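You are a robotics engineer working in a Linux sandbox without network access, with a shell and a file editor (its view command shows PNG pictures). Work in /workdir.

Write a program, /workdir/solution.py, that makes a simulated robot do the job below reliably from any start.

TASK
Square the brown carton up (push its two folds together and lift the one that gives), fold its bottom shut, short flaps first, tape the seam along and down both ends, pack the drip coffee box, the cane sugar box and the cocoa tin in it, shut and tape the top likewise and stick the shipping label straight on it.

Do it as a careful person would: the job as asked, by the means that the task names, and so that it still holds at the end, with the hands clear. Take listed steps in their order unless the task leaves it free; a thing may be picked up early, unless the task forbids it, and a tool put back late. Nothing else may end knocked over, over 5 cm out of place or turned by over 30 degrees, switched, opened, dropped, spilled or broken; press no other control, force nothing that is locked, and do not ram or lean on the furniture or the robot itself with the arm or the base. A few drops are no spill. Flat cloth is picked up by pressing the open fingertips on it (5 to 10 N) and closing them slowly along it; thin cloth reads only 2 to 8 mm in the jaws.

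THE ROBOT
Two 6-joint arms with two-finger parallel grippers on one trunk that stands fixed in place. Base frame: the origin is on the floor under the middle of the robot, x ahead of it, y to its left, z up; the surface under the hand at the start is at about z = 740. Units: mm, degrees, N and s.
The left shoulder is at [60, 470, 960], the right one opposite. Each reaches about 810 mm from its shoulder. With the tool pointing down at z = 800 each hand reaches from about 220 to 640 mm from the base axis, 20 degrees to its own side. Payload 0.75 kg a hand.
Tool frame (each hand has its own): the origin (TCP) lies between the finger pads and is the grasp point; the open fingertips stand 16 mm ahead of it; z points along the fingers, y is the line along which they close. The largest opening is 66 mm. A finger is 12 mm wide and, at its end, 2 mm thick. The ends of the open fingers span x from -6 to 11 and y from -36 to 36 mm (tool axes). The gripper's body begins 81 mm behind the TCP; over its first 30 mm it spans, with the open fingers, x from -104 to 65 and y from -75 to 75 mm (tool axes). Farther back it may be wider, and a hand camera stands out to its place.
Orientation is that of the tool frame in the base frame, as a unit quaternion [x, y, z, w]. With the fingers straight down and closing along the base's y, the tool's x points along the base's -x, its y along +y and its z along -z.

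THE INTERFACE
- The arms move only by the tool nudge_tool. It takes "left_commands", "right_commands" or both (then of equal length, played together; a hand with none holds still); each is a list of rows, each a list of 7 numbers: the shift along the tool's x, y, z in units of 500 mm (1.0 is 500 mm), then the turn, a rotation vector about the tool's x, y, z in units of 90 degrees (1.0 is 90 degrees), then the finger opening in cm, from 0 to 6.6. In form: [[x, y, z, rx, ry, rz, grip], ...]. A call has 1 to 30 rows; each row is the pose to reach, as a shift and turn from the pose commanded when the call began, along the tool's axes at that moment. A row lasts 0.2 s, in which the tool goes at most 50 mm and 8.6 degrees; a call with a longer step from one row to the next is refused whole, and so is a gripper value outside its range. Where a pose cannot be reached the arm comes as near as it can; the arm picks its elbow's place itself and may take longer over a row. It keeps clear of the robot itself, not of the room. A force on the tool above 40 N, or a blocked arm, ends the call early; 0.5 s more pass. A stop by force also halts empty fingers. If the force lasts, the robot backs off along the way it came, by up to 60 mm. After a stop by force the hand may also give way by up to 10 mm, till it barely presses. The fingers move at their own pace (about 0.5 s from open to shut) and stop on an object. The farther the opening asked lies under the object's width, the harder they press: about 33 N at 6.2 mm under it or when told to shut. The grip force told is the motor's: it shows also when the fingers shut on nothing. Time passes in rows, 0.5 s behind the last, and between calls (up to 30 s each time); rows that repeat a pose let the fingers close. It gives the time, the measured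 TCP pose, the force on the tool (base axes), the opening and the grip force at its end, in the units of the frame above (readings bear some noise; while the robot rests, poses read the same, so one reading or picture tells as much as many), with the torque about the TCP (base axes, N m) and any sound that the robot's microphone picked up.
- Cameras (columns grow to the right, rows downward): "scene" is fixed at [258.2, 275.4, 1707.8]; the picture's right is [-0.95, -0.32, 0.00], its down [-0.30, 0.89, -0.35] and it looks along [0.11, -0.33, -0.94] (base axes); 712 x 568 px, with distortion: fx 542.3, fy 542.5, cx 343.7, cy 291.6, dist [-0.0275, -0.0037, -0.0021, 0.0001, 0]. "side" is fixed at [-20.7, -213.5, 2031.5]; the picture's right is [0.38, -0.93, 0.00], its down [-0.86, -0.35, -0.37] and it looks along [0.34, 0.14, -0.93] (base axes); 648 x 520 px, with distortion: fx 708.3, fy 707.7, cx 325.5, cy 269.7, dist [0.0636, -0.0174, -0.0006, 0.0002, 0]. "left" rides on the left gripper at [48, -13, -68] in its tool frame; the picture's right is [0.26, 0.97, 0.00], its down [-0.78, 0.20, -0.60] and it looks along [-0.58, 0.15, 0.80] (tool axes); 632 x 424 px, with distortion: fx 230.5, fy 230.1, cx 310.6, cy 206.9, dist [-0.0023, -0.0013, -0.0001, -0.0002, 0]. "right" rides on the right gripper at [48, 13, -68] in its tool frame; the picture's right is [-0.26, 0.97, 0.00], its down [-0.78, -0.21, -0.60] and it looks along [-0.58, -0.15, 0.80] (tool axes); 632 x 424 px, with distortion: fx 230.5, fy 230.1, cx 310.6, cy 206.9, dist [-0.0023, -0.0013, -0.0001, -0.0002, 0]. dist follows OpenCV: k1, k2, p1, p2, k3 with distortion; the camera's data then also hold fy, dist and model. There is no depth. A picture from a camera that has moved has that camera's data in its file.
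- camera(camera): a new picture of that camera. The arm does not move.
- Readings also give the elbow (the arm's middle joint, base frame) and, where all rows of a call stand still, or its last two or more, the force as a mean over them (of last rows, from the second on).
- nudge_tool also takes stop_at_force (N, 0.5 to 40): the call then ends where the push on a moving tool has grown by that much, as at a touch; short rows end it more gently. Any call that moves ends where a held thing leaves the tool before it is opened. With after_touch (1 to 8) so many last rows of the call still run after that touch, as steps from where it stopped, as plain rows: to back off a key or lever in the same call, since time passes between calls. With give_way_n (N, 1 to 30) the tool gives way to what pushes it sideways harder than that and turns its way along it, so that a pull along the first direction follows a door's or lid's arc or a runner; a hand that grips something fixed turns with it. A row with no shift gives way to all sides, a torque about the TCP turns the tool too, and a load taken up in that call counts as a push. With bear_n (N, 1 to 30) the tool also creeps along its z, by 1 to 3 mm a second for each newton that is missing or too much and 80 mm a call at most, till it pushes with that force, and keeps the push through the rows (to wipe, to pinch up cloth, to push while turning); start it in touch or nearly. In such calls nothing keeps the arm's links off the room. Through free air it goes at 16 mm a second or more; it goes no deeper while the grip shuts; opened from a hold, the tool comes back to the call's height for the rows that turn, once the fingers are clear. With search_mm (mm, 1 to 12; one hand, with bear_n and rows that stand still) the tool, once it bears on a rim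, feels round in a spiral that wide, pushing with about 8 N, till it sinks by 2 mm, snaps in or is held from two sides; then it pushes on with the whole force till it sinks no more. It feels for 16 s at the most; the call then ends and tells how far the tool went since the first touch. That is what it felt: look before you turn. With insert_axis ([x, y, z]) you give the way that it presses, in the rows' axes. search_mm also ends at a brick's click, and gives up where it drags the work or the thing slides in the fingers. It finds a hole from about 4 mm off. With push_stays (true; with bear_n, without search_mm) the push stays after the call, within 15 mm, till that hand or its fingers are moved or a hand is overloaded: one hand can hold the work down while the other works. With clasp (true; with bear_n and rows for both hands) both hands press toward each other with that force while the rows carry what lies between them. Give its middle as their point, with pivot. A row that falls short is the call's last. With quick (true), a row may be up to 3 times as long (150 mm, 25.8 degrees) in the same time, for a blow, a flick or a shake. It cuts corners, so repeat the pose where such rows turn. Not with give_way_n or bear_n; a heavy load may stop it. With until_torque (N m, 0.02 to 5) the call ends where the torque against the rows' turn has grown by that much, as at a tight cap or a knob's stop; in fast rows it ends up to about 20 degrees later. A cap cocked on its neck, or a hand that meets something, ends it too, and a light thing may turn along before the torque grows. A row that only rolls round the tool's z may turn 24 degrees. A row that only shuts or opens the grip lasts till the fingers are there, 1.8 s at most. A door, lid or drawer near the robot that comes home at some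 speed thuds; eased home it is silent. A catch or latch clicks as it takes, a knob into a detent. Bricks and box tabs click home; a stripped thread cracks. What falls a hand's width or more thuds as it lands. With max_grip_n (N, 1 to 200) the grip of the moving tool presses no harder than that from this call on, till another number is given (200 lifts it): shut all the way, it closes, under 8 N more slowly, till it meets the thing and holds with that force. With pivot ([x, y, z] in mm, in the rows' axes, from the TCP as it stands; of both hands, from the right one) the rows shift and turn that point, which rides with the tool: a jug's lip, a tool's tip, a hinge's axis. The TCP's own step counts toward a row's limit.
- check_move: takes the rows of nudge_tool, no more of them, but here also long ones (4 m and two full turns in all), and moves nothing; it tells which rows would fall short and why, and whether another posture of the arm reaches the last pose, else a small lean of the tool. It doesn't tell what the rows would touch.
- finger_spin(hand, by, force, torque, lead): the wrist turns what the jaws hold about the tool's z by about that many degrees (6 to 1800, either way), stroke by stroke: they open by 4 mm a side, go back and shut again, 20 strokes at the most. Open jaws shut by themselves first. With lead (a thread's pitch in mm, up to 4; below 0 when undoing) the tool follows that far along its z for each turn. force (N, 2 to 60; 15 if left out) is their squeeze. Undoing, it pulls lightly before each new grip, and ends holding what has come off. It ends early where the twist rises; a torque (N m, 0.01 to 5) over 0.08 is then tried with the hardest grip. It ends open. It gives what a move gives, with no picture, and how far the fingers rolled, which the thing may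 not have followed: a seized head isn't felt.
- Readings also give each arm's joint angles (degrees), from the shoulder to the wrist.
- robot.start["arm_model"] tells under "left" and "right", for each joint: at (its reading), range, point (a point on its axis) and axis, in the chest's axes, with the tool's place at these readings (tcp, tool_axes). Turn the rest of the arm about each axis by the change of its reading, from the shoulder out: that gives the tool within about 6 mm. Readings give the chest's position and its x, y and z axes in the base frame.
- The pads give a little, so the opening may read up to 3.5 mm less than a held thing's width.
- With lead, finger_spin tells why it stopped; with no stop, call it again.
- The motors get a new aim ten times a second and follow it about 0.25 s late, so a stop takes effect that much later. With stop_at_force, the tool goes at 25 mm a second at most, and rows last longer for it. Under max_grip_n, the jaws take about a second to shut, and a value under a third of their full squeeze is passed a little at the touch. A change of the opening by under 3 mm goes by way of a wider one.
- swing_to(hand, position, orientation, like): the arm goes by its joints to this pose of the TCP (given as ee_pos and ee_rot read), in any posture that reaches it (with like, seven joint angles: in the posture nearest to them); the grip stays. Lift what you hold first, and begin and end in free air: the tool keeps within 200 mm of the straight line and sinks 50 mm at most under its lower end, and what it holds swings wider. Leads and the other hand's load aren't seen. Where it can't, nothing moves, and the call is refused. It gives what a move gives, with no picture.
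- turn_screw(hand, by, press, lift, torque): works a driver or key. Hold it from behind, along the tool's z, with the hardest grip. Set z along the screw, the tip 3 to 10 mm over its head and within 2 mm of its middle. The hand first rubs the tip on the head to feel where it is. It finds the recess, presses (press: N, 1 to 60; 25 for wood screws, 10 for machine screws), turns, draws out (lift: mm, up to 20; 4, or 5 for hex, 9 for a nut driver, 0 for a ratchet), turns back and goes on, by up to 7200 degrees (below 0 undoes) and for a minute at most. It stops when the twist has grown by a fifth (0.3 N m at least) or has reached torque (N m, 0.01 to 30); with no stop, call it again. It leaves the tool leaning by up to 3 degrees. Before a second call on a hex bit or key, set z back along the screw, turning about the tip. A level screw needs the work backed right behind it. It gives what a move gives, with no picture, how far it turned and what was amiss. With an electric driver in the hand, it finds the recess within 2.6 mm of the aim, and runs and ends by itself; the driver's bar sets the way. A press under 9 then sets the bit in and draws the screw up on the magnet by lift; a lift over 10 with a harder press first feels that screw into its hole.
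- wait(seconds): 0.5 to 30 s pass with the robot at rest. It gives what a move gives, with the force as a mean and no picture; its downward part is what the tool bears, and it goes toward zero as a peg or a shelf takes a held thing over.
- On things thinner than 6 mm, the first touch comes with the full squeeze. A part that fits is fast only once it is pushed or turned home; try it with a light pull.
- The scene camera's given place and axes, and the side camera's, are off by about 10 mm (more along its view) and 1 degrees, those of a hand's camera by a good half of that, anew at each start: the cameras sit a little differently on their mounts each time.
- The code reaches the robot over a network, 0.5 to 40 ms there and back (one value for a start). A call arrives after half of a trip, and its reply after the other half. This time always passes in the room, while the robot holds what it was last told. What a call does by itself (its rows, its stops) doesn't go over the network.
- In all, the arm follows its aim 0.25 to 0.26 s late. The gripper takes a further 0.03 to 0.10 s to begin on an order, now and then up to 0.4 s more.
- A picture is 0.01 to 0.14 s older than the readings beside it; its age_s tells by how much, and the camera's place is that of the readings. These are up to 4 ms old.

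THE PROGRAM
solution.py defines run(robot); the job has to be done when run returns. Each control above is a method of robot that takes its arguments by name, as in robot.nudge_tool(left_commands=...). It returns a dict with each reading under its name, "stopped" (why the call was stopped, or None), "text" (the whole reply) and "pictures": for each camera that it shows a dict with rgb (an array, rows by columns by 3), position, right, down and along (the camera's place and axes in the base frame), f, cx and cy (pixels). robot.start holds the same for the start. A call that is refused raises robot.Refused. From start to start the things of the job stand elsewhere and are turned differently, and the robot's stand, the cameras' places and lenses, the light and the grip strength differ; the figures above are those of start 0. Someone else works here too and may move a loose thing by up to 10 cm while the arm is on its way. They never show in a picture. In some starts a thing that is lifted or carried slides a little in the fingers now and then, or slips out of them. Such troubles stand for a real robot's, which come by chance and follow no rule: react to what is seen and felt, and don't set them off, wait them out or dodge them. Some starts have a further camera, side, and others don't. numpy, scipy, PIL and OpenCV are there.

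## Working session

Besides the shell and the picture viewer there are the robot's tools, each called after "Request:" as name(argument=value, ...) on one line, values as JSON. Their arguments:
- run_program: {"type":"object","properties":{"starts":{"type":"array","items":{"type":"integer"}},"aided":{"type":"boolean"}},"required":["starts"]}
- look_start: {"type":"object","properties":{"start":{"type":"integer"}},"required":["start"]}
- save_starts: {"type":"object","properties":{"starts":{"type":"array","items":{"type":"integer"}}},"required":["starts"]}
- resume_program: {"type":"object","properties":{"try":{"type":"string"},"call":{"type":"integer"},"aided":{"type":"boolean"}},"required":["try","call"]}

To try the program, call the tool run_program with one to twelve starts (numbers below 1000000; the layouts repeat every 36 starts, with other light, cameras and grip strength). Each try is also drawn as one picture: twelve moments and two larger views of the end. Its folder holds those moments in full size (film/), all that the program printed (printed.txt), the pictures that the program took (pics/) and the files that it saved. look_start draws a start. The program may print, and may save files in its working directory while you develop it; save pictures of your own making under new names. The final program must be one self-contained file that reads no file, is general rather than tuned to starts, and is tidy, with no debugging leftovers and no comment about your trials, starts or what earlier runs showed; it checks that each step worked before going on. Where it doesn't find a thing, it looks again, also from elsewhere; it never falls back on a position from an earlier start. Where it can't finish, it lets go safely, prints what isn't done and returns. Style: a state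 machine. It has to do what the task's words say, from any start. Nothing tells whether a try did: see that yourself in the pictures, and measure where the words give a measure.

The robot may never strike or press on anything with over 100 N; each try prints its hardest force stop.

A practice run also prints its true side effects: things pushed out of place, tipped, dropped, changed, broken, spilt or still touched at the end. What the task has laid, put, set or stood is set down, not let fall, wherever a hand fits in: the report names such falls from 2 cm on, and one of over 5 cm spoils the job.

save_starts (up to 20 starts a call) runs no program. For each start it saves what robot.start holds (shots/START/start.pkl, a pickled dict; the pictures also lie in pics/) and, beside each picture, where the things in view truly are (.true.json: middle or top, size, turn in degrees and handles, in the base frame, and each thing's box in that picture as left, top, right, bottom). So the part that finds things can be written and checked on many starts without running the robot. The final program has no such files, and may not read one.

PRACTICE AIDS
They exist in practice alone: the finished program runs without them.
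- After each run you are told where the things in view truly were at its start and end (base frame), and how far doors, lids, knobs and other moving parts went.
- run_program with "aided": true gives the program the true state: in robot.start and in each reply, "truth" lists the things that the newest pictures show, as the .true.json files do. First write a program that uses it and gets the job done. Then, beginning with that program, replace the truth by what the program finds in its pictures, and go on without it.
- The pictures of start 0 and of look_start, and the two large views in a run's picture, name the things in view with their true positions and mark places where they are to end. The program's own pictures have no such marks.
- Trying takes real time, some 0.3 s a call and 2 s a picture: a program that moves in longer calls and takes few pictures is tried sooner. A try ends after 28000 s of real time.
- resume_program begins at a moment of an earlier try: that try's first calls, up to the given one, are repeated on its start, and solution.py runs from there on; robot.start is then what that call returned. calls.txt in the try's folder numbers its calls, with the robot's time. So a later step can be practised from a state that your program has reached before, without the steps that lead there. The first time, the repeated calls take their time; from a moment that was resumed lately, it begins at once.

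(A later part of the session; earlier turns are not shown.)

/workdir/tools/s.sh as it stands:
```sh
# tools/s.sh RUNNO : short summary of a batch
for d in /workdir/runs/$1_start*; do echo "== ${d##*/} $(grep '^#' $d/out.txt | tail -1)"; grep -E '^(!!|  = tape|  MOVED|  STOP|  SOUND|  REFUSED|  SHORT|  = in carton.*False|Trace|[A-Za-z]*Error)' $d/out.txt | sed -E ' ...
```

Request:
run_program(starts=[151,195,197,198,199,200,201,202,203,206,210,211], aided=true)

```text
start 151: the program ran to its end; ended at 951 s after 636 calls; force stops 0; side effects: none; picture: runs/077_start151/film.png
truly, at the start (base frame, mm): brown carton middle [510.0, -111.0, 742.0], turned -101.0 degrees; drip coffee box middle [345.0, 76.0, 761.0], turned -62.0 degrees; brown carton inside top [467.0, -102.0, 818.0], turned -101.0 degrees; cane sugar box middle [452.0, 177.0, 755.0], turned 109.0 degrees; cocoa tin middle [465.0, 59.0, 760.0], turned -104.0 degrees; shipping label middle [548.0, 175.0, 815.0], turned -88.0 degrees; brown carton back bottom flap middle [395.0, -241.0, 751.0], turned to 0.0 degrees (shut 90.0, open 0.0); brown carton right bottom flap middle [393.0, -271.0, 744.0], turned to -0.0 degrees (shut 90.0, open 0.0); brown carton front bottom flap middle [423.0, -94.0, 742.0], turned to 0.0 degrees (shut 90.0, open 0.0); brown carton back wall middle [482.0, -258.0, 751.0], turned to 178.0 degrees (shut 90.0, open 0.0); brown carton left bottom flap middle [433.0, -65.0, 748.0], turned to 0.0 degrees (shut 90.0, open 0.0); brown carton left wall middle [516.0, -81.0, 748.0], turned to 2.0 degrees (shut 90.0, open 0.0); brown carton back top flap middle [569.0, -275.0, 751.0], turned to 0.0 degrees (shut 90.0, open 0.0); brown carton front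 top flap middle [598.0, -127.0, 742.0], turned to 0.0 degrees (shut 90.0, open 0.0); brown carton left top flap middle [599.0, -97.0, 748.0], turned to 0.0 degrees (shut 90.0, open 0.0); red tape gun middle [526.0, -522.0, 769.0], turned 14.0 degrees
truly, at the end (base frame, mm): brown carton middle [439.0, 33.0, 792.0], turned -46.0 degrees; drip coffee box middle [353.0, 8.0, 768.0], turned -46.0 degrees; brown carton inside top [383.0, -20.0, 748.0], turned -46.0 degrees; cane sugar box middle [350.0, 11.0, 804.0], turned 135.0 degrees; cocoa tin middle [418.0, -58.0, 767.0], turned -34.0 degrees; shipping label middle [413.0, 10.0, 845.0], turned -133.0 degrees
truly, parts that move: brown carton back bottom flap turns from 90 (shut) to 0 (open) degrees: 0 at the start, -0.7 to 90.3 on the way, 90 at the end; brown carton right bottom flap turns from 90 (shut) to 0 (open) degrees: -0 at the start, -0 to 100.6 on the way, 89.7 at the end; brown carton front bottom flap turns from 90 (shut) to 0 (open) degrees: 0 at the start, 0 to 90.3 on the way, 90 at the end; brown carton back wall turns from 90 (shut) to 0 (open) degrees: 178 at the start, 45 to 178 on the way, 90.1 at the end; brown carton left bottom flap turns from 90 (shut) to 0 (open) degrees: 0 at the start, 0 to 125.7 on the way, 89.7 at the end; brown carton left wall turns from 90 (shut) to 0 (open) degrees: 2 at the start, 2 to 135 on the way, 89.9 at the end; brown carton back top flap turns from 90 (shut) to 0 (open) degrees: 0 at the start, -48.9 to 90.3 on the way, 89.6 at the end; brown carton front top flap turns from 90 (shut) to 0 (open) degrees: 0 at the start, -51 to 90.3 on the way, 90.3 at the end

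start 195: the program ran to its end; ended at 954 s after 641 calls; force stops 0; side effects: none; picture: runs/077_start195/film.png
truly, at the start (base frame, mm): brown carton middle [396.0, -129.0, 742.0], turned -100.0 degrees; drip coffee box middle [366.0, 59.0, 761.0], turned 2.0 degrees; brown carton inside top [352.0, -121.0, 818.0], turned -100.0 degrees; cane sugar box middle [340.0, 168.0, 755.0], turned 32.0 degrees; cocoa tin middle [469.0, 174.0, 760.0], turned 54.0 degrees; shipping label middle [581.0, 146.0, 815.0], turned -125.0 degrees; brown carton back wall middle [371.0, -277.0, 751.0], turned to 178.0 degrees (shut 90.0, open 0.0); brown carton left wall middle [401.0, -99.0, 748.0], turned to 2.0 degrees (shut 90.0, open 0.0); brown carton back bottom flap middle [283.0, -262.0, 751.0], turned to 0.0 degrees (shut 90.0, open 0.0); brown carton front bottom flap middle [309.0, -114.0, 742.0], turned to 0.0 degrees (shut 90.0, open 0.0); brown carton left bottom flap middle [318.0, -85.0, 748.0], turned to 0.0 degrees (shut 90.0, open 0.0); brown carton back top flap middle [459.0, -292.0, 751.0], turned to 0.0 degrees (shut 90.0, open 0.0); brown carton front top flap middle [484.0, -144.0, 742.0], turned to 0.0 degrees (shut 90.0, open 0.0); brown carton left top flap middle [485.0, -113.0, 748.0], turned to 0.0 degrees (shut 90.0, open 0.0); label feeder middle [608.0, 127.0, 777.0], turned -125.0 degrees; leaflet middle [727.0, -208.0, 873.0], turned -90.0 degrees
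truly, at the end (base frame, mm): brown carton middle [435.0, 29.0, 792.0], turned -50.0 degrees; drip coffee box middle [346.0, 14.0, 768.0], turned -50.0 degrees; brown carton inside top [376.0, -21.0, 748.0], turned -50.0 degrees; cane sugar box middle [346.0, 15.0, 804.0], turned -50.0 degrees; cocoa tin middle [407.0, -56.0, 767.0], turned 50.0 degrees; shipping label middle [404.0, 7.0, 845.0], turned -140.0 degrees
truly, parts that move: brown carton back wall turns from 90 (shut) to 0 (open) degrees: 178 at the start, 45 to 178 on the way, 90.3 at the end; brown carton left wall turns from 90 (shut) to 0 (open) degrees: 2 at the start, 2 to 135 on the way, 89.7 at the end; brown carton back bottom flap turns from 90 (shut) to 0 (open) degrees: 0 at the start, 0 to 90.3 on the way, 89.9 at the end; brown carton front bottom flap turns from 90 (shut) to 0 (open) degrees: 0 at the start, 0 to 90.3 on the way, 90 at the end; brown carton left bottom flap turns from 90 (shut) to 0 (open) degrees: 0 at the start, 0 to 124.7 on the way, 89.7 at the end; brown carton back top flap turns from 90 (shut) to 0 (open) degrees: 0 at the start, -48 to 90.3 on the way, 89.7 at the end; brown carton front top flap turns from 90 (shut) to 0 (open) degrees: 0 at the start, -54.5 to 90.3 on the way, 90.2 at the end; brown carton left top flap turns from 90 (shut) to 0 (open) degrees: 0 at the start, -52.9 to 104.3 on the way, 89.9 at the end

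start 197: the program ran to its end; ended at 930 s after 627 calls; force stops 0; side effects: none; picture: runs/077_start197/film.png
truly, at the start (base frame, mm): brown carton middle [459.0, -155.0, 742.0], turned -106.0 degrees; drip coffee box middle [327.0, 72.0, 761.0], turned -5.0 degrees; brown carton inside top [416.0, -143.0, 818.0], turned -106.0 degrees; cane sugar box middle [379.0, 243.0, 755.0], turned 175.0 degrees; cocoa tin middle [442.0, 165.0, 760.0], turned -7.0 degrees; shipping label middle [551.0, 139.0, 815.0], turned -111.0 degrees; brown carton back bottom flap middle [332.0, -274.0, 751.0], turned to 0.0 degrees (shut 90.0, open 0.0); brown carton back wall middle [417.0, -299.0, 751.0], turned to 178.0 degrees (shut 90.0, open 0.0); brown carton front bottom flap middle [374.0, -131.0, 742.0], turned to 0.0 degrees (shut 90.0, open 0.0); brown carton right bottom flap middle [327.0, -304.0, 744.0], turned to -0.0 degrees (shut 90.0, open 0.0); brown carton left bottom flap middle [386.0, -103.0, 748.0], turned to 0.0 degrees (shut 90.0, open 0.0); brown carton left wall middle [468.0, -126.0, 748.0], turned to 2.0 degrees (shut 90.0, open 0.0); brown carton back top flap middle [503.0, -324.0, 751.0], turned to 0.0 degrees (shut 90.0, open 0.0); brown carton front top flap middle [544.0, -180.0, 742.0], turned to 0.0 degrees (shut 90.0, open 0.0); brown carton left top flap middle [549.0, -150.0, 748.0], turned to 0.0 degrees (shut 90.0, open 0.0); label feeder middle [581.0, 127.0, 777.0], turned -111.0 degrees
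truly, at the end (base frame, mm): brown carton middle [441.0, 37.0, 792.0], turned -49.0 degrees; drip coffee box middle [349.0, 22.0, 768.0], turned -48.0 degrees; brown carton inside top [382.0, -13.0, 748.0], turned -49.0 degrees; cane sugar box middle [347.0, 22.0, 804.0], turned 132.0 degrees; cocoa tin middle [414.0, -50.0, 767.0], turned 46.0 degrees; shipping label middle [408.0, 16.0, 845.0], turned -138.0 degrees
truly, parts that move: brown carton back bottom flap turns from 90 (shut) to 0 (open) degrees: 0 at the start, -1.5 to 90.3 on the way, 90 at the end; brown carton back wall turns from 90 (shut) to 0 (open) degrees: 178 at the start, 45 to 178 on the way, 90.2 at the end; brown carton front bottom flap turns from 90 (shut) to 0 (open) degrees: 0 at the start, 0 to 90.3 on the way, 90 at the end; brown carton right bottom flap turns from 90 (shut) to 0 (open) degrees: -0 at the start, -0 to 104.2 on the way, 89.7 at the end; brown carton left bottom flap turns from 90 (shut) to 0 (open) degrees: 0 at the start, 0 to 125.3 on the way, 89.7 at the end; brown carton left wall turns from 90 (shut) to 0 (open) degrees: 2 at the start, 2 to 135 on the way, 89.8 at the end; brown carton back top flap turns from 90 (shut) to 0 (open) degrees: 0 at the start, -48.1 to 90.3 on the way, 89.7 at the end; brown carton front top flap turns from 90 (shut) to 0 (open) degrees: 0 at the start, -51.6 to 90.3 on the way, 90.3 at the end

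start 198: the program ran to its end; ended at 999 s after 665 calls; force stops 0; side effects: none; picture: runs/077_start198/film.png
truly, at the start (base frame, mm): brown carton middle [453.0, -220.0, 742.0], turned -107.0 degrees; drip coffee box middle [349.0, 1.0, 761.0], turned -75.0 degrees; brown carton inside top [411.0, -207.0, 818.0], turned -107.0 degrees; cane sugar box middle [357.0, 162.0, 755.0], turned 33.0 degrees; cocoa tin middle [447.0, -31.0, 760.0], turned -6.0 degrees; shipping label middle [461.0, 92.0, 815.0], turned -90.0 degrees; label feeder middle [494.0, 92.0, 777.0], turned -90.0 degrees; brown carton back bottom flap middle [323.0, -337.0, 751.0], turned to 0.0 degrees (shut 90.0, open 0.0); brown carton back wall middle [408.0, -363.0, 751.0], turned to 178.0 degrees (shut 90.0, open 0.0); brown carton left bottom flap middle [381.0, -166.0, 748.0], turned to 0.0 degrees (shut 90.0, open 0.0); brown carton front bottom flap middle [368.0, -194.0, 742.0], turned to 0.0 degrees (shut 90.0, open 0.0); brown carton left wall middle [462.0, -191.0, 748.0], turned to 2.0 degrees (shut 90.0, open 0.0); brown carton back top flap middle [493.0, -390.0, 751.0], turned to 0.0 degrees (shut 90.0, open 0.0); brown carton front top flap middle [538.0, -247.0, 742.0], turned to 0.0 degrees (shut 90.0, open 0.0); brown carton left top flap middle [543.0, -217.0, 748.0], turned to 0.0 degrees (shut 90.0, open 0.0); leaflet middle [729.0, -309.0, 873.0], turned -100.0 degrees
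truly, at the end (base frame, mm): brown carton middle [409.0, -1.0, 792.0], turned -57.0 degrees; drip coffee box middle [320.0, -5.0, 768.0], turned -55.0 degrees; brown carton inside top [345.0, -43.0, 748.0], turned -57.0 degrees; cane sugar box middle [320.0, -4.0, 804.0], turned -56.0 degrees; cocoa tin middle [375.0, -89.0, 767.0], turned 4.0 degrees; shipping label middle [373.0, -20.0, 845.0], turned -146.0 degrees
truly, parts that move: brown carton back bottom flap turns from 90 (shut) to 0 (open) degrees: 0 at the start, -1.5 to 90.3 on the way, 90 at the end; brown carton back wall turns from 90 (shut) to 0 (open) degrees: 178 at the start, 45 to 178 on the way, 90.3 at the end; brown carton left bottom flap turns from 90 (shut) to 0 (open) degrees: 0 at the start, 0 to 123.3 on the way, 89.7 at the end; brown carton front bottom flap turns from 90 (shut) to 0 (open) degrees: 0 at the start, 0 to 90.3 on the way, 90 at the end; brown carton left wall turns from 90 (shut) to 0 (open) degrees: 2 at the start, 2 to 135 on the way, 89.7 at the end; brown carton back top flap turns from 90 (shut) to 0 (open) degrees: 0 at the start, -48.5 to 90.3 on the way, 89.5 at the end; brown carton front top flap turns from 90 (shut) to 0 (open) degrees: 0 at the start, -43.7 to 90.3 on the way, 90.3 at the end; brown carton left top flap turns from 90 (shut) to 0 (open) degrees: 0 at the start, -53.4 to 104.3 on the way, 90 at the end
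lay_out: the flat carton does not go to its place

start 199: the program ran to its end; ended at 1035 s after 708 calls; force stops 1, the hardest at 41 N; side effects: none; picture: runs/077_start199/film.png
truly, at the start (base frame, mm): brown carton middle [425.0, -72.0, 742.0], turned -88.0 degrees; drip coffee box middle [568.0, 156.0, 761.0], turned -101.0 degrees; brown carton inside top [380.0, -73.0, 818.0], turned -88.0 degrees; cane sugar box middle [353.0, 206.0, 755.0], turned -64.0 degrees; cocoa tin middle [455.0, 178.0, 760.0], turned 60.0 degrees; shipping label middle [523.0, 297.0, 815.0], turned -81.0 degrees; label feeder middle [556.0, 302.0, 777.0], turned -81.0 degrees; brown carton left bottom flap middle [339.0, -44.0, 748.0], turned to 0.0 degrees (shut 90.0, open 0.0); brown carton front bottom flap middle [336.0, -75.0, 742.0], turned to 0.0 degrees (shut 90.0, open 0.0); brown carton back bottom flap middle [341.0, -224.0, 751.0], turned to 0.0 degrees (shut 90.0, open 0.0); brown carton left wall middle [423.0, -41.0, 748.0], turned to 2.0 degrees (shut 90.0, open 0.0); brown carton right bottom flap middle [346.0, -254.0, 744.0], turned to -0.0 degrees (shut 90.0, open 0.0); brown carton left top flap middle [508.0, -39.0, 748.0], turned to 0.0 degrees (shut 90.0, open 0.0); brown carton back wall middle [430.0, -221.0, 751.0], turned to 178.0 degrees (shut 90.0, open 0.0); brown carton front top flap middle [513.0, -68.0, 742.0], turned to 0.0 degrees (shut 90.0, open 0.0); brown carton back top flap middle [519.0, -218.0, 751.0], turned to 0.0 degrees (shut 90.0, open 0.0)
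truly, at the end (base frame, mm): brown carton middle [439.0, 35.0, 792.0], turned -49.0 degrees; drip coffee box middle [349.0, 23.0, 768.0], turned 130.0 degrees; brown carton inside top [381.0, -16.0, 748.0], turned -49.0 degrees; cane sugar box middle [349.0, 20.0, 804.0], turned -48.0 degrees; cocoa tin middle [414.0, -54.0, 767.0], turned -36.0 degrees; shipping label middle [406.0, 14.0, 845.0], turned -139.0 degrees; red tape gun middle [418.0, -435.0, 769.0], turned 26.0 degrees
truly, parts that move: brown carton left bottom flap turns from 90 (shut) to 0 (open) degrees: 0 at the start, 0 to 125.3 on the way, 89.7 at the end; brown carton front bottom flap turns from 90 (shut) to 0 (open) degrees: 0 at the start, 0 to 90.3 on the way, 90 at the end; brown carton back bottom flap turns from 90 (shut) to 0 (open) degrees: 0 at the start, -0.9 to 90.3 on the way, 90 at the end; brown carton left wall turns from 90 (shut) to 0 (open) degrees: 2 at the start, 2 to 135 on the way, 89.7 at the end; brown carton right bottom flap turns from 90 (shut) to 0 (open) degrees: -0 at the start, -0 to 104 on the way, 89.7 at the end; brown carton left top flap turns from 90 (shut) to 0 (open) degrees: 0 at the start, -54 to 104.3 on the way, 90 at the end; brown carton back wall turns from 90 (shut) to 0 (open) degrees: 178 at the start, 45 to 178 on the way, 90.3 at the end; brown carton front top flap turns from 90 (shut) to 0 (open) degrees: 0 at the start, -50.5 to 90.3 on the way, 90.3 at the end
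clear_table: stopped in row 10 (left hand): the force on the tool passed its limit at 41 N (the readings are from after the stop); the commanded pose is now the measured one
clear_table: stopped in row 8 (left hand): the held thing left the tool; the commanded pose is now the measured one
stand_up: the carton has been moved
pack: stopped in row 10 (left hand): the held thing left the tool; the commanded pose is now the measured one

start 200: the program ran to its end; ended at 957 s after 634 calls; force stops 0; side effects: none; picture: runs/077_start200/film.png
truly, at the start (base frame, mm): brown carton middle [501.0, -223.0, 742.0], turned -74.0 degrees; drip coffee box middle [345.0, -44.0, 761.0], turned -131.0 degrees; brown carton inside top [458.0, -235.0, 818.0], turned -74.0 degrees; cane sugar box middle [410.0, 250.0, 755.0], turned 124.0 degrees; cocoa tin middle [525.0, 32.0, 760.0], turned 34.0 degrees; shipping label middle [583.0, 190.0, 815.0], turned -118.0 degrees; brown carton left bottom flap middle [411.0, -217.0, 748.0], turned to 0.0 degrees (shut 90.0, open 0.0); brown carton front bottom flap middle [416.0, -247.0, 742.0], turned to 0.0 degrees (shut 90.0, open 0.0); brown carton left wall middle [493.0, -194.0, 748.0], turned to 2.0 degrees (shut 90.0, open 0.0); brown carton back bottom flap middle [456.0, -391.0, 751.0], turned to 0.0 degrees (shut 90.0, open 0.0); label feeder middle [612.0, 175.0, 777.0], turned -118.0 degrees; brown carton right bottom flap middle [468.0, -419.0, 744.0], turned to -0.0 degrees (shut 90.0, open 0.0); brown carton back wall middle [542.0, -367.0, 751.0], turned to 178.0 degrees (shut 90.0, open 0.0); brown carton left top flap middle [575.0, -171.0, 748.0], turned to 0.0 degrees (shut 90.0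, open 0.0); brown carton front top flap middle [587.0, -199.0, 742.0], turned to 0.0 degrees (shut 90.0, open 0.0); brown carton right wall middle [550.0, -396.0, 744.0], turned to 2.0 degrees (shut 90.0, open 0.0)
truly, at the end (base frame, mm): brown carton middle [429.0, 29.0, 792.0], turned -51.0 degrees; drip coffee box middle [340.0, 10.0, 768.0], turned -50.0 degrees; brown carton inside top [370.0, -20.0, 748.0], turned -51.0 degrees; cane sugar box middle [335.0, 14.0, 804.0], turned 131.0 degrees; cocoa tin middle [404.0, -58.0, 767.0], turned 69.0 degrees; shipping label middle [400.0, 10.0, 845.0], turned -140.0 degrees
truly, parts that move: brown carton left bottom flap turns from 90 (shut) to 0 (open) degrees: 0 at the start, 0 to 123.3 on the way, 89.7 at the end; brown carton front bottom flap turns from 90 (shut) to 0 (open) degrees: 0 at the start, 0 to 90.3 on the way, 90 at the end; brown carton left wall turns from 90 (shut) to 0 (open) degrees: 2 at the start, 2 to 135 on the way, 89.6 at the end; brown carton back bottom flap turns from 90 (shut) to 0 (open) degrees: 0 at the start, -1.4 to 90.3 on the way, 90 at the end; brown carton right bottom flap turns from 90 (shut) to 0 (open) degrees: -0 at the start, -0 to 118.7 on the way, 89.7 at the end; brown carton back wall turns from 90 (shut) to 0 (open) degrees: 178 at the start, 45 to 178 on the way, 90.4 at the end; brown carton left top flap turns from 90 (shut) to 0 (open) degrees: 0 at the start, -51.1 to 104.3 on the way, 89.9 at the end; brown carton front top flap turns from 90 (shut) to 0 (open) degrees: 0 at the start, -51.9 to 90.3 on the way, 90.3 at the end

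start 201: the program ran to its end; ended at 1377 s after 1044 calls; force stops 0; side effects: mo gun on the floor; picture: runs/077_start201/film.png
truly, at the start (base frame, mm): brown carton middle [391.0, -134.0, 742.0], turned -75.0 degrees; drip coffee box middle [390.0, 65.0, 761.0], turned -169.0 degrees; brown carton inside top [348.0, -145.0, 818.0], turned -75.0 degrees; cane sugar box middle [319.0, 227.0, 755.0], turned 66.0 degrees; cocoa tin middle [460.0, 199.0, 760.0], turned 177.0 degrees; shipping label middle [569.0, 247.0, 815.0], turned -102.0 degrees; brown carton left bottom flap middle [301.0, -126.0, 748.0], turned to 0.0 degrees (shut 90.0, open 0.0); brown carton left wall middle [384.0, -105.0, 748.0], turned to 2.0 degrees (shut 90.0, open 0.0); brown carton front bottom flap middle [305.0, -156.0, 742.0], turned to 0.0 degrees (shut 90.0, open 0.0); label feeder middle [601.0, 240.0, 777.0], turned -102.0 degrees; brown carton left top flap middle [466.0, -83.0, 748.0], turned to 0.0 degrees (shut 90.0, open 0.0); brown carton back bottom flap middle [343.0, -301.0, 751.0], turned to 0.0 degrees (shut 90.0, open 0.0); brown carton front top flap middle [477.0, -112.0, 742.0], turned to 0.0 degrees (shut 90.0, open 0.0); brown carton back wall middle [429.0, -279.0, 751.0], turned to 178.0 degrees (shut 90.0, open 0.0); brown carton right bottom flap middle [354.0, -329.0, 744.0], turned to -0.0 degrees (shut 90.0, open 0.0); brown carton right wall middle [436.0, -308.0, 744.0], turned to 2.0 degrees (shut 90.0, open 0.0)
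truly, at the end (base frame, mm): brown carton middle [436.0, 28.0, 792.0], turned -51.0 degrees; cane sugar box middle [346.0, 15.0, 804.0], turned 129.0 degrees; cocoa tin middle [407.0, -58.0, 767.0], turned 137.0 degrees; shipping label middle [569.0, 247.0, 815.0], turned -102.0 degrees
truly, parts that move: brown carton left bottom flap turns from 90 (shut) to 0 (open) degrees: 0 at the start, 0 to 122.6 on the way, 89.7 at the end; brown carton left wall turns from 90 (shut) to 0 (open) degrees: 2 at the start, 2 to 135 on the way, 89.9 at the end; brown carton front bottom flap turns from 90 (shut) to 0 (open) degrees: 0 at the start, 0 to 90.3 on the way, 90 at the end; brown carton left top flap turns from 90 (shut) to 0 (open) degrees: 0 at the start, -52.3 to 104.3 on the way, 87.1 at the end; brown carton back bottom flap turns from 90 (shut) to 0 (open) degrees: 0 at the start, 0 to 90.3 on the way, 90 at the end; brown carton front top flap turns from 90 (shut) to 0 (open) degrees: 0 at the start, -50.5 to 90.3 on the way, 52.3 at the end; brown carton back wall turns from 90 (shut) to 0 (open) degrees: 178 at the start, 45 to 178 on the way, 90.1 at the end; brown carton right bottom flap turns from 90 (shut) to 0 (open) degrees: -0 at the start, -0 to 126.4 on the way, 89.7 at the end
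check_gun: the tape gun was not found
check_gun: the tape gun was not found
check_gun: the tape gun was not found
check_gun: the tape gun was not found
check_gun: the tape gun was not found
check_gun: the tape gun was not found
tape: the tape gun was not found
check_gun: the tape gun was not found
check_gun: the tape gun was not found
check_gun: the tape gun was not found
check_gun: the tape gun was not found
check_gun: the tape gun was not found
check_gun: the tape gun was not found
tape: the tape gun was not found
check_gun: the tape gun was not found
tape: the tape gun was not found
check_gun: the tape gun was not found
tape: the tape gun was not found
check_gun: the tape gun was not found
Not done: taping the top, the label, putting the tape gun back

start 202: the program ran to its end; ended at 952 s after 647 calls; force stops 0; side effects: none; picture: runs/077_start202/film.png
truly, at the start (base frame, mm): brown carton middle [495.0, -105.0, 742.0], turned -92.0 degrees; drip coffee box middle [414.0, 121.0, 761.0], turned -94.0 degrees; brown carton inside top [450.0, -104.0, 818.0], turned -92.0 degrees; cane sugar box middle [408.0, 286.0, 755.0], turned 96.0 degrees; cocoa tin middle [523.0, 109.0, 760.0], turned -174.0 degrees; shipping label middle [597.0, 265.0, 815.0], turned -121.0 degrees; brown carton left bottom flap middle [411.0, -73.0, 748.0], turned to 0.0 degrees (shut 90.0, open 0.0); brown carton front bottom flap middle [406.0, -103.0, 742.0], turned to 0.0 degrees (shut 90.0, open 0.0); brown carton back bottom flap middle [402.0, -253.0, 751.0], turned to 0.0 degrees (shut 90.0, open 0.0); brown carton left wall middle [495.0, -75.0, 748.0], turned to 2.0 degrees (shut 90.0, open 0.0); brown carton right bottom flap middle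 [405.0, -283.0, 744.0], turned to -0.0 degrees (shut 90.0, open 0.0); brown carton back wall middle [491.0, -255.0, 751.0], turned to 178.0 degrees (shut 90.0, open 0.0); brown carton left top flap middle [580.0, -78.0, 748.0], turned to 0.0 degrees (shut 90.0, open 0.0); brown carton front top flap middle [583.0, -108.0, 742.0], turned to 0.0 degrees (shut 90.0, open 0.0); brown carton back top flap middle [579.0, -258.0, 751.0], turned to 0.0 degrees (shut 90.0, open 0.0); label feeder middle [626.0, 248.0, 777.0], turned -121.0 degrees
truly, at the end (base frame, mm): brown carton middle [440.0, 32.0, 792.0], turned -52.0 degrees; drip coffee box middle [351.0, 18.0, 768.0], turned 130.0 degrees; brown carton inside top [380.0, -15.0, 748.0], turned -52.0 degrees; cane sugar box middle [348.0, 22.0, 804.0], turned 128.0 degrees; cocoa tin middle [411.0, -57.0, 767.0], turned -179.0 degrees; shipping label middle [403.0, 9.0, 845.0], turned -142.0 degrees
truly, parts that move: brown carton left bottom flap turns from 90 (shut) to 0 (open) degrees: 0 at the start, 0 to 123.3 on the way, 89.7 at the end; brown carton front bottom flap turns from 90 (shut) to 0 (open) degrees: 0 at the start, 0 to 90.3 on the way, 90 at the end; brown carton back bottom flap turns from 90 (shut) to 0 (open) degrees: 0 at the start, -1.4 to 90.3 on the way, 89.9 at the end; brown carton left wall turns from 90 (shut) to 0 (open) degrees: 2 at the start, 2 to 135 on the way, 89.8 at the end; brown carton right bottom flap turns from 90 (shut) to 0 (open) degrees: -0 at the start, -0 to 107.7 on the way, 89.7 at the end; brown carton back wall turns from 90 (shut) to 0 (open) degrees: 178 at the start, 45 to 178 on the way, 90.2 at the end; brown carton left top flap turns from 90 (shut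) to 0 (open) degrees: 0 at the start, -52.2 to 104.3 on the way, 89.9 at the end; brown carton front top flap turns from 90 (shut) to 0 (open) degrees: 0 at the start, -48.5 to 90.3 on the way, 90.3 at the end
stand_up: the carton has been moved

start 203: the program ran to its end; ended at 943 s after 626 calls; force stops 0; side effects: none; picture: runs/077_start203/film.png
truly, at the start (base frame, mm): brown carton middle [474.0, -93.0, 742.0], turned -88.0 degrees; drip coffee box middle [320.0, 110.0, 761.0], turned -61.0 degrees; brown carton inside top [429.0, -95.0, 818.0], turned -88.0 degrees; cane sugar box middle [426.0, 206.0, 755.0], turned 107.0 degrees; cocoa tin middle [571.0, 60.0, 760.0], turned -90.0 degrees; shipping label middle [596.0, 209.0, 815.0], turned -63.0 degrees; brown carton left bottom flap middle [388.0, -66.0, 748.0], turned to 0.0 degrees (shut 90.0, open 0.0); brown carton front bottom flap middle [385.0, -96.0, 742.0], turned to 0.0 degrees (shut 90.0, open 0.0); brown carton left wall middle [473.0, -63.0, 748.0], turned to 2.0 degrees (shut 90.0, open 0.0); brown carton back bottom flap middle [391.0, -246.0, 751.0], turned to 0.0 degrees (shut 90.0, open 0.0); brown carton right bottom flap middle [396.0, -276.0, 744.0], turned to -0.0 degrees (shut 90.0, open 0.0); label feeder middle [625.0, 224.0, 777.0], turned -63.0 degrees; brown carton left top flap middle [557.0, -59.0, 748.0], turned to 0.0 degrees (shut 90.0, open 0.0); brown carton back wall middle [480.0, -242.0, 751.0], turned to 178.0 degrees (shut 90.0, open 0.0); brown carton front top flap middle [563.0, -89.0, 742.0], turned to 0.0 degrees (shut 90.0, open 0.0); brown carton right wall middle [481.0, -273.0, 744.0], turned to 2.0 degrees (shut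 90.0, open 0.0)
truly, at the end (base frame, mm): brown carton middle [428.0, 21.0, 792.0], turned -53.0 degrees; drip coffee box middle [336.0, 12.0, 768.0], turned -52.0 degrees; brown carton inside top [367.0, -25.0, 748.0], turned -53.0 degrees; cane sugar box middle [338.0, 10.0, 804.0], turned 127.0 degrees; cocoa tin middle [397.0, -66.0, 767.0], turned -151.0 degrees; shipping label middle [394.0, 1.0, 845.0], turned -142.0 degrees
truly, parts that move: brown carton left bottom flap turns from 90 (shut) to 0 (open) degrees: 0 at the start, 0 to 124.6 on the way, 89.7 at the end; brown carton front bottom flap turns from 90 (shut) to 0 (open) degrees: 0 at the start, 0 to 90.3 on the way, 90 at the end; brown carton left wall turns from 90 (shut) to 0 (open) degrees: 2 at the start, 2 to 135 on the way, 89.8 at the end; brown carton back bottom flap turns from 90 (shut) to 0 (open) degrees: 0 at the start, -0.3 to 90.3 on the way, 90 at the end; brown carton right bottom flap turns from 90 (shut) to 0 (open) degrees: -0 at the start, -0 to 121.6 on the way, 89.7 at the end; brown carton left top flap turns from 90 (shut) to 0 (open) degrees: 0 at the start, -52 to 104.3 on the way, 90 at the end; brown carton back wall turns from 90 (shut) to 0 (open) degrees: 178 at the start, 45 to 178 on the way, 90.2 at the end; brown carton front top flap turns from 90 (shut) to 0 (open) degrees: 0 at the start, -50.4 to 90.3 on the way, 90.3 at the end

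start 206: the program ran to its end; ended at 977 s after 652 calls; force stops 0; side effects: none; picture: runs/077_start206/film.png
truly, at the start (base frame, mm): brown carton middle [396.0, -138.0, 742.0], turned -103.0 degrees; drip coffee box middle [306.0, 79.0, 761.0], turned -83.0 degrees; brown carton inside top [353.0, -128.0, 818.0], turned -103.0 degrees; cane sugar box middle [337.0, 245.0, 755.0], turned 47.0 degrees; cocoa tin middle [520.0, 18.0, 760.0], turned 157.0 degrees; shipping label middle [473.0, 199.0, 815.0], turned -87.0 degrees; brown carton back top flap middle [449.0, -304.0, 751.0], turned to 0.0 degrees (shut 90.0, open 0.0); brown carton back wall middle [362.0, -284.0, 751.0], turned to 178.0 degrees (shut 90.0, open 0.0); brown carton front top flap middle [483.0, -158.0, 742.0], turned to 0.0 degrees (shut 90.0, open 0.0); brown carton left top flap middle [486.0, -128.0, 748.0], turned to 0.0 degrees (shut 90.0, open 0.0); brown carton left wall middle [403.0, -108.0, 748.0], turned to 2.0 degrees (shut 90.0, open 0.0); brown carton back bottom flap middle [276.0, -264.0, 751.0], turned to 0.0 degrees (shut 90.0, open 0.0); label feeder middle [506.0, 200.0, 777.0], turned -87.0 degrees; brown carton front bottom flap middle [310.0, -118.0, 742.0], turned to 0.0 degrees (shut 90.0, open 0.0); brown carton left bottom flap middle [321.0, -89.0, 748.0], turned to 0.0 degrees (shut 90.0, open 0.0); red tape gun middle [435.0, -480.0, 769.0], turned 10.0 degrees
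truly, at the end (base frame, mm): brown carton middle [431.0, 36.0, 792.0], turned -49.0 degrees; drip coffee box middle [341.0, 14.0, 768.0], turned -48.0 degrees; brown carton inside top [374.0, -15.0, 748.0], turned -49.0 degrees; cane sugar box middle [342.0, 13.0, 804.0], turned -48.0 degrees; cocoa tin middle [408.0, -56.0, 767.0], turned 142.0 degrees; shipping label middle [404.0, 13.0, 845.0], turned -136.0 degrees
truly, parts that move: brown carton back top flap turns from 90 (shut) to 0 (open) degrees: 0 at the start, -48.9 to 90.3 on the way, 89.6 at the end; brown carton back wall turns from 90 (shut) to 0 (open) degrees: 178 at the start, 45 to 178 on the way, 90.1 at the end; brown carton front top flap turns from 90 (shut) to 0 (open) degrees: 0 at the start, -51.9 to 90.3 on the way, 90.3 at the end; brown carton left top flap turns from 90 (shut) to 0 (open) degrees: 0 at the start, -52.7 to 104.3 on the way, 90 at the end; brown carton left wall turns from 90 (shut) to 0 (open) degrees: 2 at the start, 2 to 135 on the way, 89.9 at the end; brown carton back bottom flap turns from 90 (shut) to 0 (open) degrees: 0 at the start, -1.4 to 90.3 on the way, 89.9 at the end; brown carton front bottom flap turns from 90 (shut) to 0 (open) degrees: 0 at the start, 0 to 90.3 on the way, 90 at the end; brown carton left bottom flap turns from 90 (shut) to 0 (open) degrees: 0 at the start, 0 to 121.3 on the way, 89.7 at the end

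start 210: the program ran to its end; ended at 979 s after 664 calls; force stops 1, the hardest at 40 N; side effects: none; picture: runs/077_start210/film.png
truly, at the start (base frame, mm): brown carton middle [480.0, -150.0, 742.0], turned -63.0 degrees; drip coffee box middle [370.0, 121.0, 761.0], turned -117.0 degrees; brown carton inside top [440.0, -170.0, 818.0], turned -63.0 degrees; cane sugar box middle [538.0, 265.0, 755.0], turned -11.0 degrees; cocoa tin middle [501.0, 72.0, 760.0], turned -26.0 degrees; shipping label middle [630.0, 129.0, 815.0], turned -81.0 degrees; brown carton left bottom flap middle [391.0, -162.0, 748.0], turned to 0.0 degrees (shut 90.0, open 0.0); brown carton front bottom flap middle [401.0, -190.0, 742.0], turned to 0.0 degrees (shut 90.0, open 0.0); brown carton left wall middle [466.0, -124.0, 748.0], turned to 2.0 degrees (shut 90.0, open 0.0); brown carton left top flap middle [542.0, -85.0, 748.0], turned to 0.0 degrees (shut 90.0, open 0.0); brown carton front top flap middle [559.0, -110.0, 742.0], turned to 0.0 degrees (shut 90.0, open 0.0); brown carton back bottom flap middle [468.0, -324.0, 751.0], turned to 0.0 degrees (shut 90.0, open 0.0); brown carton back wall middle [548.0, -284.0, 751.0], turned to 178.0 degrees (shut 90.0, open 0.0); brown carton right bottom flap middle [485.0, -349.0, 744.0], turned to -0.0 degrees (shut 90.0, open 0.0); brown carton back top flap middle [627.0, -244.0, 751.0], turned to 0.0 degrees (shut 90.0, open 0.0); label feeder middle [663.0, 135.0, 777.0], turned -81.0 degrees
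truly, at the end (base frame, mm): brown carton middle [448.0, 23.0, 793.0], turned -55.0 degrees; drip coffee box middle [362.0, 12.0, 768.0], turned -54.0 degrees; cane sugar box middle [359.0, 12.0, 804.0], turned -54.0 degrees; cocoa tin middle [417.0, -67.0, 767.0], turned -28.0 degrees; shipping label middle [415.0, 2.0, 845.0], turned -144.0 degrees
truly, parts that move: brown carton left bottom flap turns from 90 (shut) to 0 (open) degrees: 0 at the start, 0 to 124.2 on the way, 89.7 at the end; brown carton front bottom flap turns from 90 (shut) to 0 (open) degrees: 0 at the start, 0 to 90.3 on the way, 89.9 at the end; brown carton left wall turns from 90 (shut) to 0 (open) degrees: 2 at the start, 2 to 135 on the way, 89.7 at the end; brown carton left top flap turns from 90 (shut) to 0 (open) degrees: 0 at the start, -52.7 to 104.3 on the way, 89.7 at the end; brown carton front top flap turns from 90 (shut) to 0 (open) degrees: 0 at the start, -48.7 to 90.3 on the way, 90 at the end; brown carton back bottom flap turns from 90 (shut) to 0 (open) degrees: 0 at the start, -0.6 to 90.3 on the way, 89.9 at the end; brown carton back wall turns from 90 (shut) to 0 (open) degrees: 178 at the start, 45 to 178 on the way, 90.3 at the end; brown carton right bottom flap turns from 90 (shut) to 0 (open) degrees: -0 at the start, -0 to 120.5 on the way, 89.7 at the end
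tape: stopped in row 4 (right hand): the force on the tool passed its limit at 40 N (the readings are from after the stop); the commanded pose is now the measured one

start 211: the program ran to its end; ended at 1002 s after 646 calls; force stops 0; side effects: none; picture: runs/077_start211/film.png
truly, at the start (base frame, mm): brown carton middle [450.0, -78.0, 742.0], turned -109.0 degrees; drip coffee box middle [329.0, 159.0, 761.0], turned -39.0 degrees; brown carton inside top [408.0, -64.0, 818.0], turned -109.0 degrees; cane sugar box middle [558.0, 140.0, 755.0], turned -21.0 degrees; cocoa tin middle [362.0, 325.0, 760.0], turned -133.0 degrees; shipping label middle [549.0, 276.0, 815.0], turned -93.0 degrees; label feeder middle [582.0, 274.0, 777.0], turned -93.0 degrees; brown carton back bottom flap middle [318.0, -192.0, 751.0], turned to 0.0 degrees (shut 90.0, open 0.0); brown carton front bottom flap middle [366.0, -50.0, 742.0], turned to 0.0 degrees (shut 90.0, open 0.0); brown carton left bottom flap middle [379.0, -22.0, 748.0], turned to 0.0 degrees (shut 90.0, open 0.0); brown carton right bottom flap middle [312.0, -222.0, 744.0], turned to -0.0 degrees (shut 90.0, open 0.0); brown carton back wall middle [402.0, -220.0, 751.0], turned to 178.0 degrees (shut 90.0, open 0.0); brown carton left wall middle [460.0, -50.0, 748.0], turned to 2.0 degrees (shut 90.0, open 0.0); brown carton back top flap middle [486.0, -249.0, 751.0], turned to 0.0 degrees (shut 90.0, open 0.0); brown carton left top flap middle [540.0, -77.0, 748.0], turned to 0.0 degrees (shut 90.0, open 0.0); brown carton front top flap middle [534.0, -106.0, 742.0], turned to 0.0 degrees (shut 90.0, open 0.0)
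truly, at the end (base frame, mm): brown carton middle [430.0, 33.0, 792.0], turned -51.0 degrees; drip coffee box middle [342.0, 16.0, 768.0], turned -50.0 degrees; brown carton inside top [371.0, -16.0, 748.0], turned -51.0 degrees; cane sugar box middle [339.0, 19.0, 804.0], turned -50.0 degrees; cocoa tin middle [405.0, -56.0, 767.0], turned -159.0 degrees; shipping label middle [400.0, 8.0, 845.0], turned -140.0 degrees
truly, parts that move: brown carton back bottom flap turns from 90 (shut) to 0 (open) degrees: 0 at the start, -1.4 to 90.3 on the way, 90 at the end; brown carton front bottom flap turns from 90 (shut) to 0 (open) degrees: 0 at the start, 0 to 90.3 on the way, 90 at the end; brown carton left bottom flap turns from 90 (shut) to 0 (open) degrees: 0 at the start, 0 to 123.4 on the way, 89.7 at the end; brown carton right bottom flap turns from 90 (shut) to 0 (open) degrees: -0 at the start, -0 to 119 on the way, 89.7 at the end; brown carton back wall turns from 90 (shut) to 0 (open) degrees: 178 at the start, 45 to 178 on the way, 90.1 at the end; brown carton left wall turns from 90 (shut) to 0 (open) degrees: 2 at the start, 2 to 135 on the way, 89.9 at the end; brown carton back top flap turns from 90 (shut) to 0 (open) degrees: 0 at the start, -46.6 to 90.3 on the way, 89.7 at the end; brown carton left top flap turns from 90 (shut) to 0 (open) degrees: 0 at the start, -52.3 to 104.3 on the way, 90 at the end
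```

```bash
cd /workdir && tools/s.sh 077 | grep -v MOVED | cut -c1-200 | head -100; wc -l src/*.py
```

```text
== 077_start151 # 636 end t=951 real=1618
 = tape 40 39 42 57 52 53 52 51 50 50 51 50 32 28 26
 = tape 11 12 14 58 51 52 53 52 50 50 49 50 31 28 25
== 077_start195 # 641 end t=954 real=1607
 = tape 22 22 21 9 51 52 51 52 51 50 51 50 40 35 31
 = tape 14 16 17 57 51 52 52 52 51 51 50 51 33 29 26
== 077_start197 # 627 end t=930 real=1600
 = tape 25 24 25 8 50 50 51 50 49 50 51 49 41 38 34
 = tape 17 18 21 55 49 50 50 50 49 48 48 50 31 28 26
== 077_start198 # 665 end t=999 real=1647
!! lay_out: the flat carton does not go to its place
 = tape 36 36 40 59 52 52 53 52 51 51 50 50 32 28 23
 = tape 34 38 44 58 51 51 51 51 51 50 49 53 22 20 24
== 077_start199 # 708 end t=1034 real=1691
 STOP 75 in row 10 (left hand): the force on the tool passed its limit at 41 N (the readings are from
!! clear_table: stopped in row 10 (left hand): the force on the tool passed its limit at 41 N (the readings ar
 STOP 123 in row 8 (left hand): the held thing left the tool; the commanded pose is now the measured o
!! clear_table: stopped in row 8 (left hand): the held thing left the tool; the commanded pose is now the meas
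!! stand_up: the carton has been moved
 = tape 30 30 28 51 54 54 54 54 53 53 52 50 38 30 23
 STOP 435 in row 10 (left hand): the held thing left the tool; the commanded pose is now the measured 
!! pack: stopped in row 10 (left hand): the held thing left the tool; the commanded pose is now the measured o
 = in carton cane sugar box False [-305. 321. 755.] yaw 52
 = tape 15 17 18 59 54 54 55 54 52 52 51 51 25 22 20
== 077_start200 # 634 end t=957 real=1678
 = tape 50 48 52 25 54 54 55 54 53 52 53 51 34 30 26
 = tape 17 19 22 60 53 54 53 53 53 52 50 50 29 26 23
== 077_start201 # 1044 end t=1377 real=2125
 SHORT 281 right arm can: row 4 (row 4: the arm can't take that pose from this posture; short by 6.0 mm and 1.
 SOUND 303 thud, thud
!! check_gun: the tape gun was not found
!! check_gun: the tape gun was not found
!! check_gun: the tape gun was not found
!! check_gun: the tape gun was not found
!! check_gun: the tape gun was not found
!! check_gun: the tape gun was not found
 = tape 17 16 17 60 52 52 52 52 52 52 51 49 42 37 32
!! tape: the tape gun was not found
!! check_gun: the tape gun was not found
!! check_gun: the tape gun was not found
!! check_gun: the tape gun was not found
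!! check_gun: the tape gun was not found
== 077_start202 # 647 end t=952 real=1714
!! stand_up: the carton has been moved
 = tape 39 40 41 62 53 53 53 53 53 53 53 49 59 54 48
 = tape 16 20 24 60 52 51 53 53 52 51 49 50 45 46 41
== 077_start203 # 626 end t=943 real=1601
 = tape 30 30 34 50 51 51 51 50 51 52 52 50 45 39 35
 STOP 429 in row 3 (right hand): the held thing left the tool; the commanded pose is now the measured 
 STOP 430 in row 2 (right hand): the held thing left the tool; the commanded pose is now the measured 
 = tape 21 23 29 58 51 51 53 52 52 52 51 51 30 28 25
== 077_start206 # 652 end t=977 real=1713
 = tape 19 18 20 55 51 50 51 51 51 51 51 50 31 28 24
 REFUSED 332 it found no way there; nothing moved
 = tape 15 18 19 57 50 51 52 51 51 51 51 52 25 24 24
== 077_start210 # 664 end t=979 real=1629
 = tape 38 39 42 62 52 52 52 51 51 52 51 50 55 48 44
 STOP 450 in row 3 (right hand): the held thing left the tool; the commanded pose is now the measured 
 STOP 451 in row 2 (right hand): the held thing left the tool; the commanded pose is now the measured 
 STOP 547 in row 4 (right hand): the force on the tool passed its limit at 40 N (the readings are from
!! tape: stopped in row 4 (right hand): the force on the tool passed its limit at 40 N (the readings are from 
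 SHORT 553 right arm can: row 12 (row 12: the arm can't take that pose from this posture; short by 6.0 mm and 
 = tape 21 23 27 54 50 52 52 51 51 50 49 51 38 35 31
== 077_start211 # 646 end t=1002 real=1736
 = tape 28 26 27 46 50 50 50 50 50 50 50 48 38 29 24
 = tape 15 18 22 56 50 50 51 50 50 50 48 48 27 25 25
   122 src/a_math.py
   402 src/b_arm.py
   228 src/c_vision.py
   143 src/d_shapes.py
   144 src/e_eyes.py
   223 src/f_folding.py
   316 src/g_taping.py
   144 src/h_goods.py
   718 src/i_job.py
  2440 total
```

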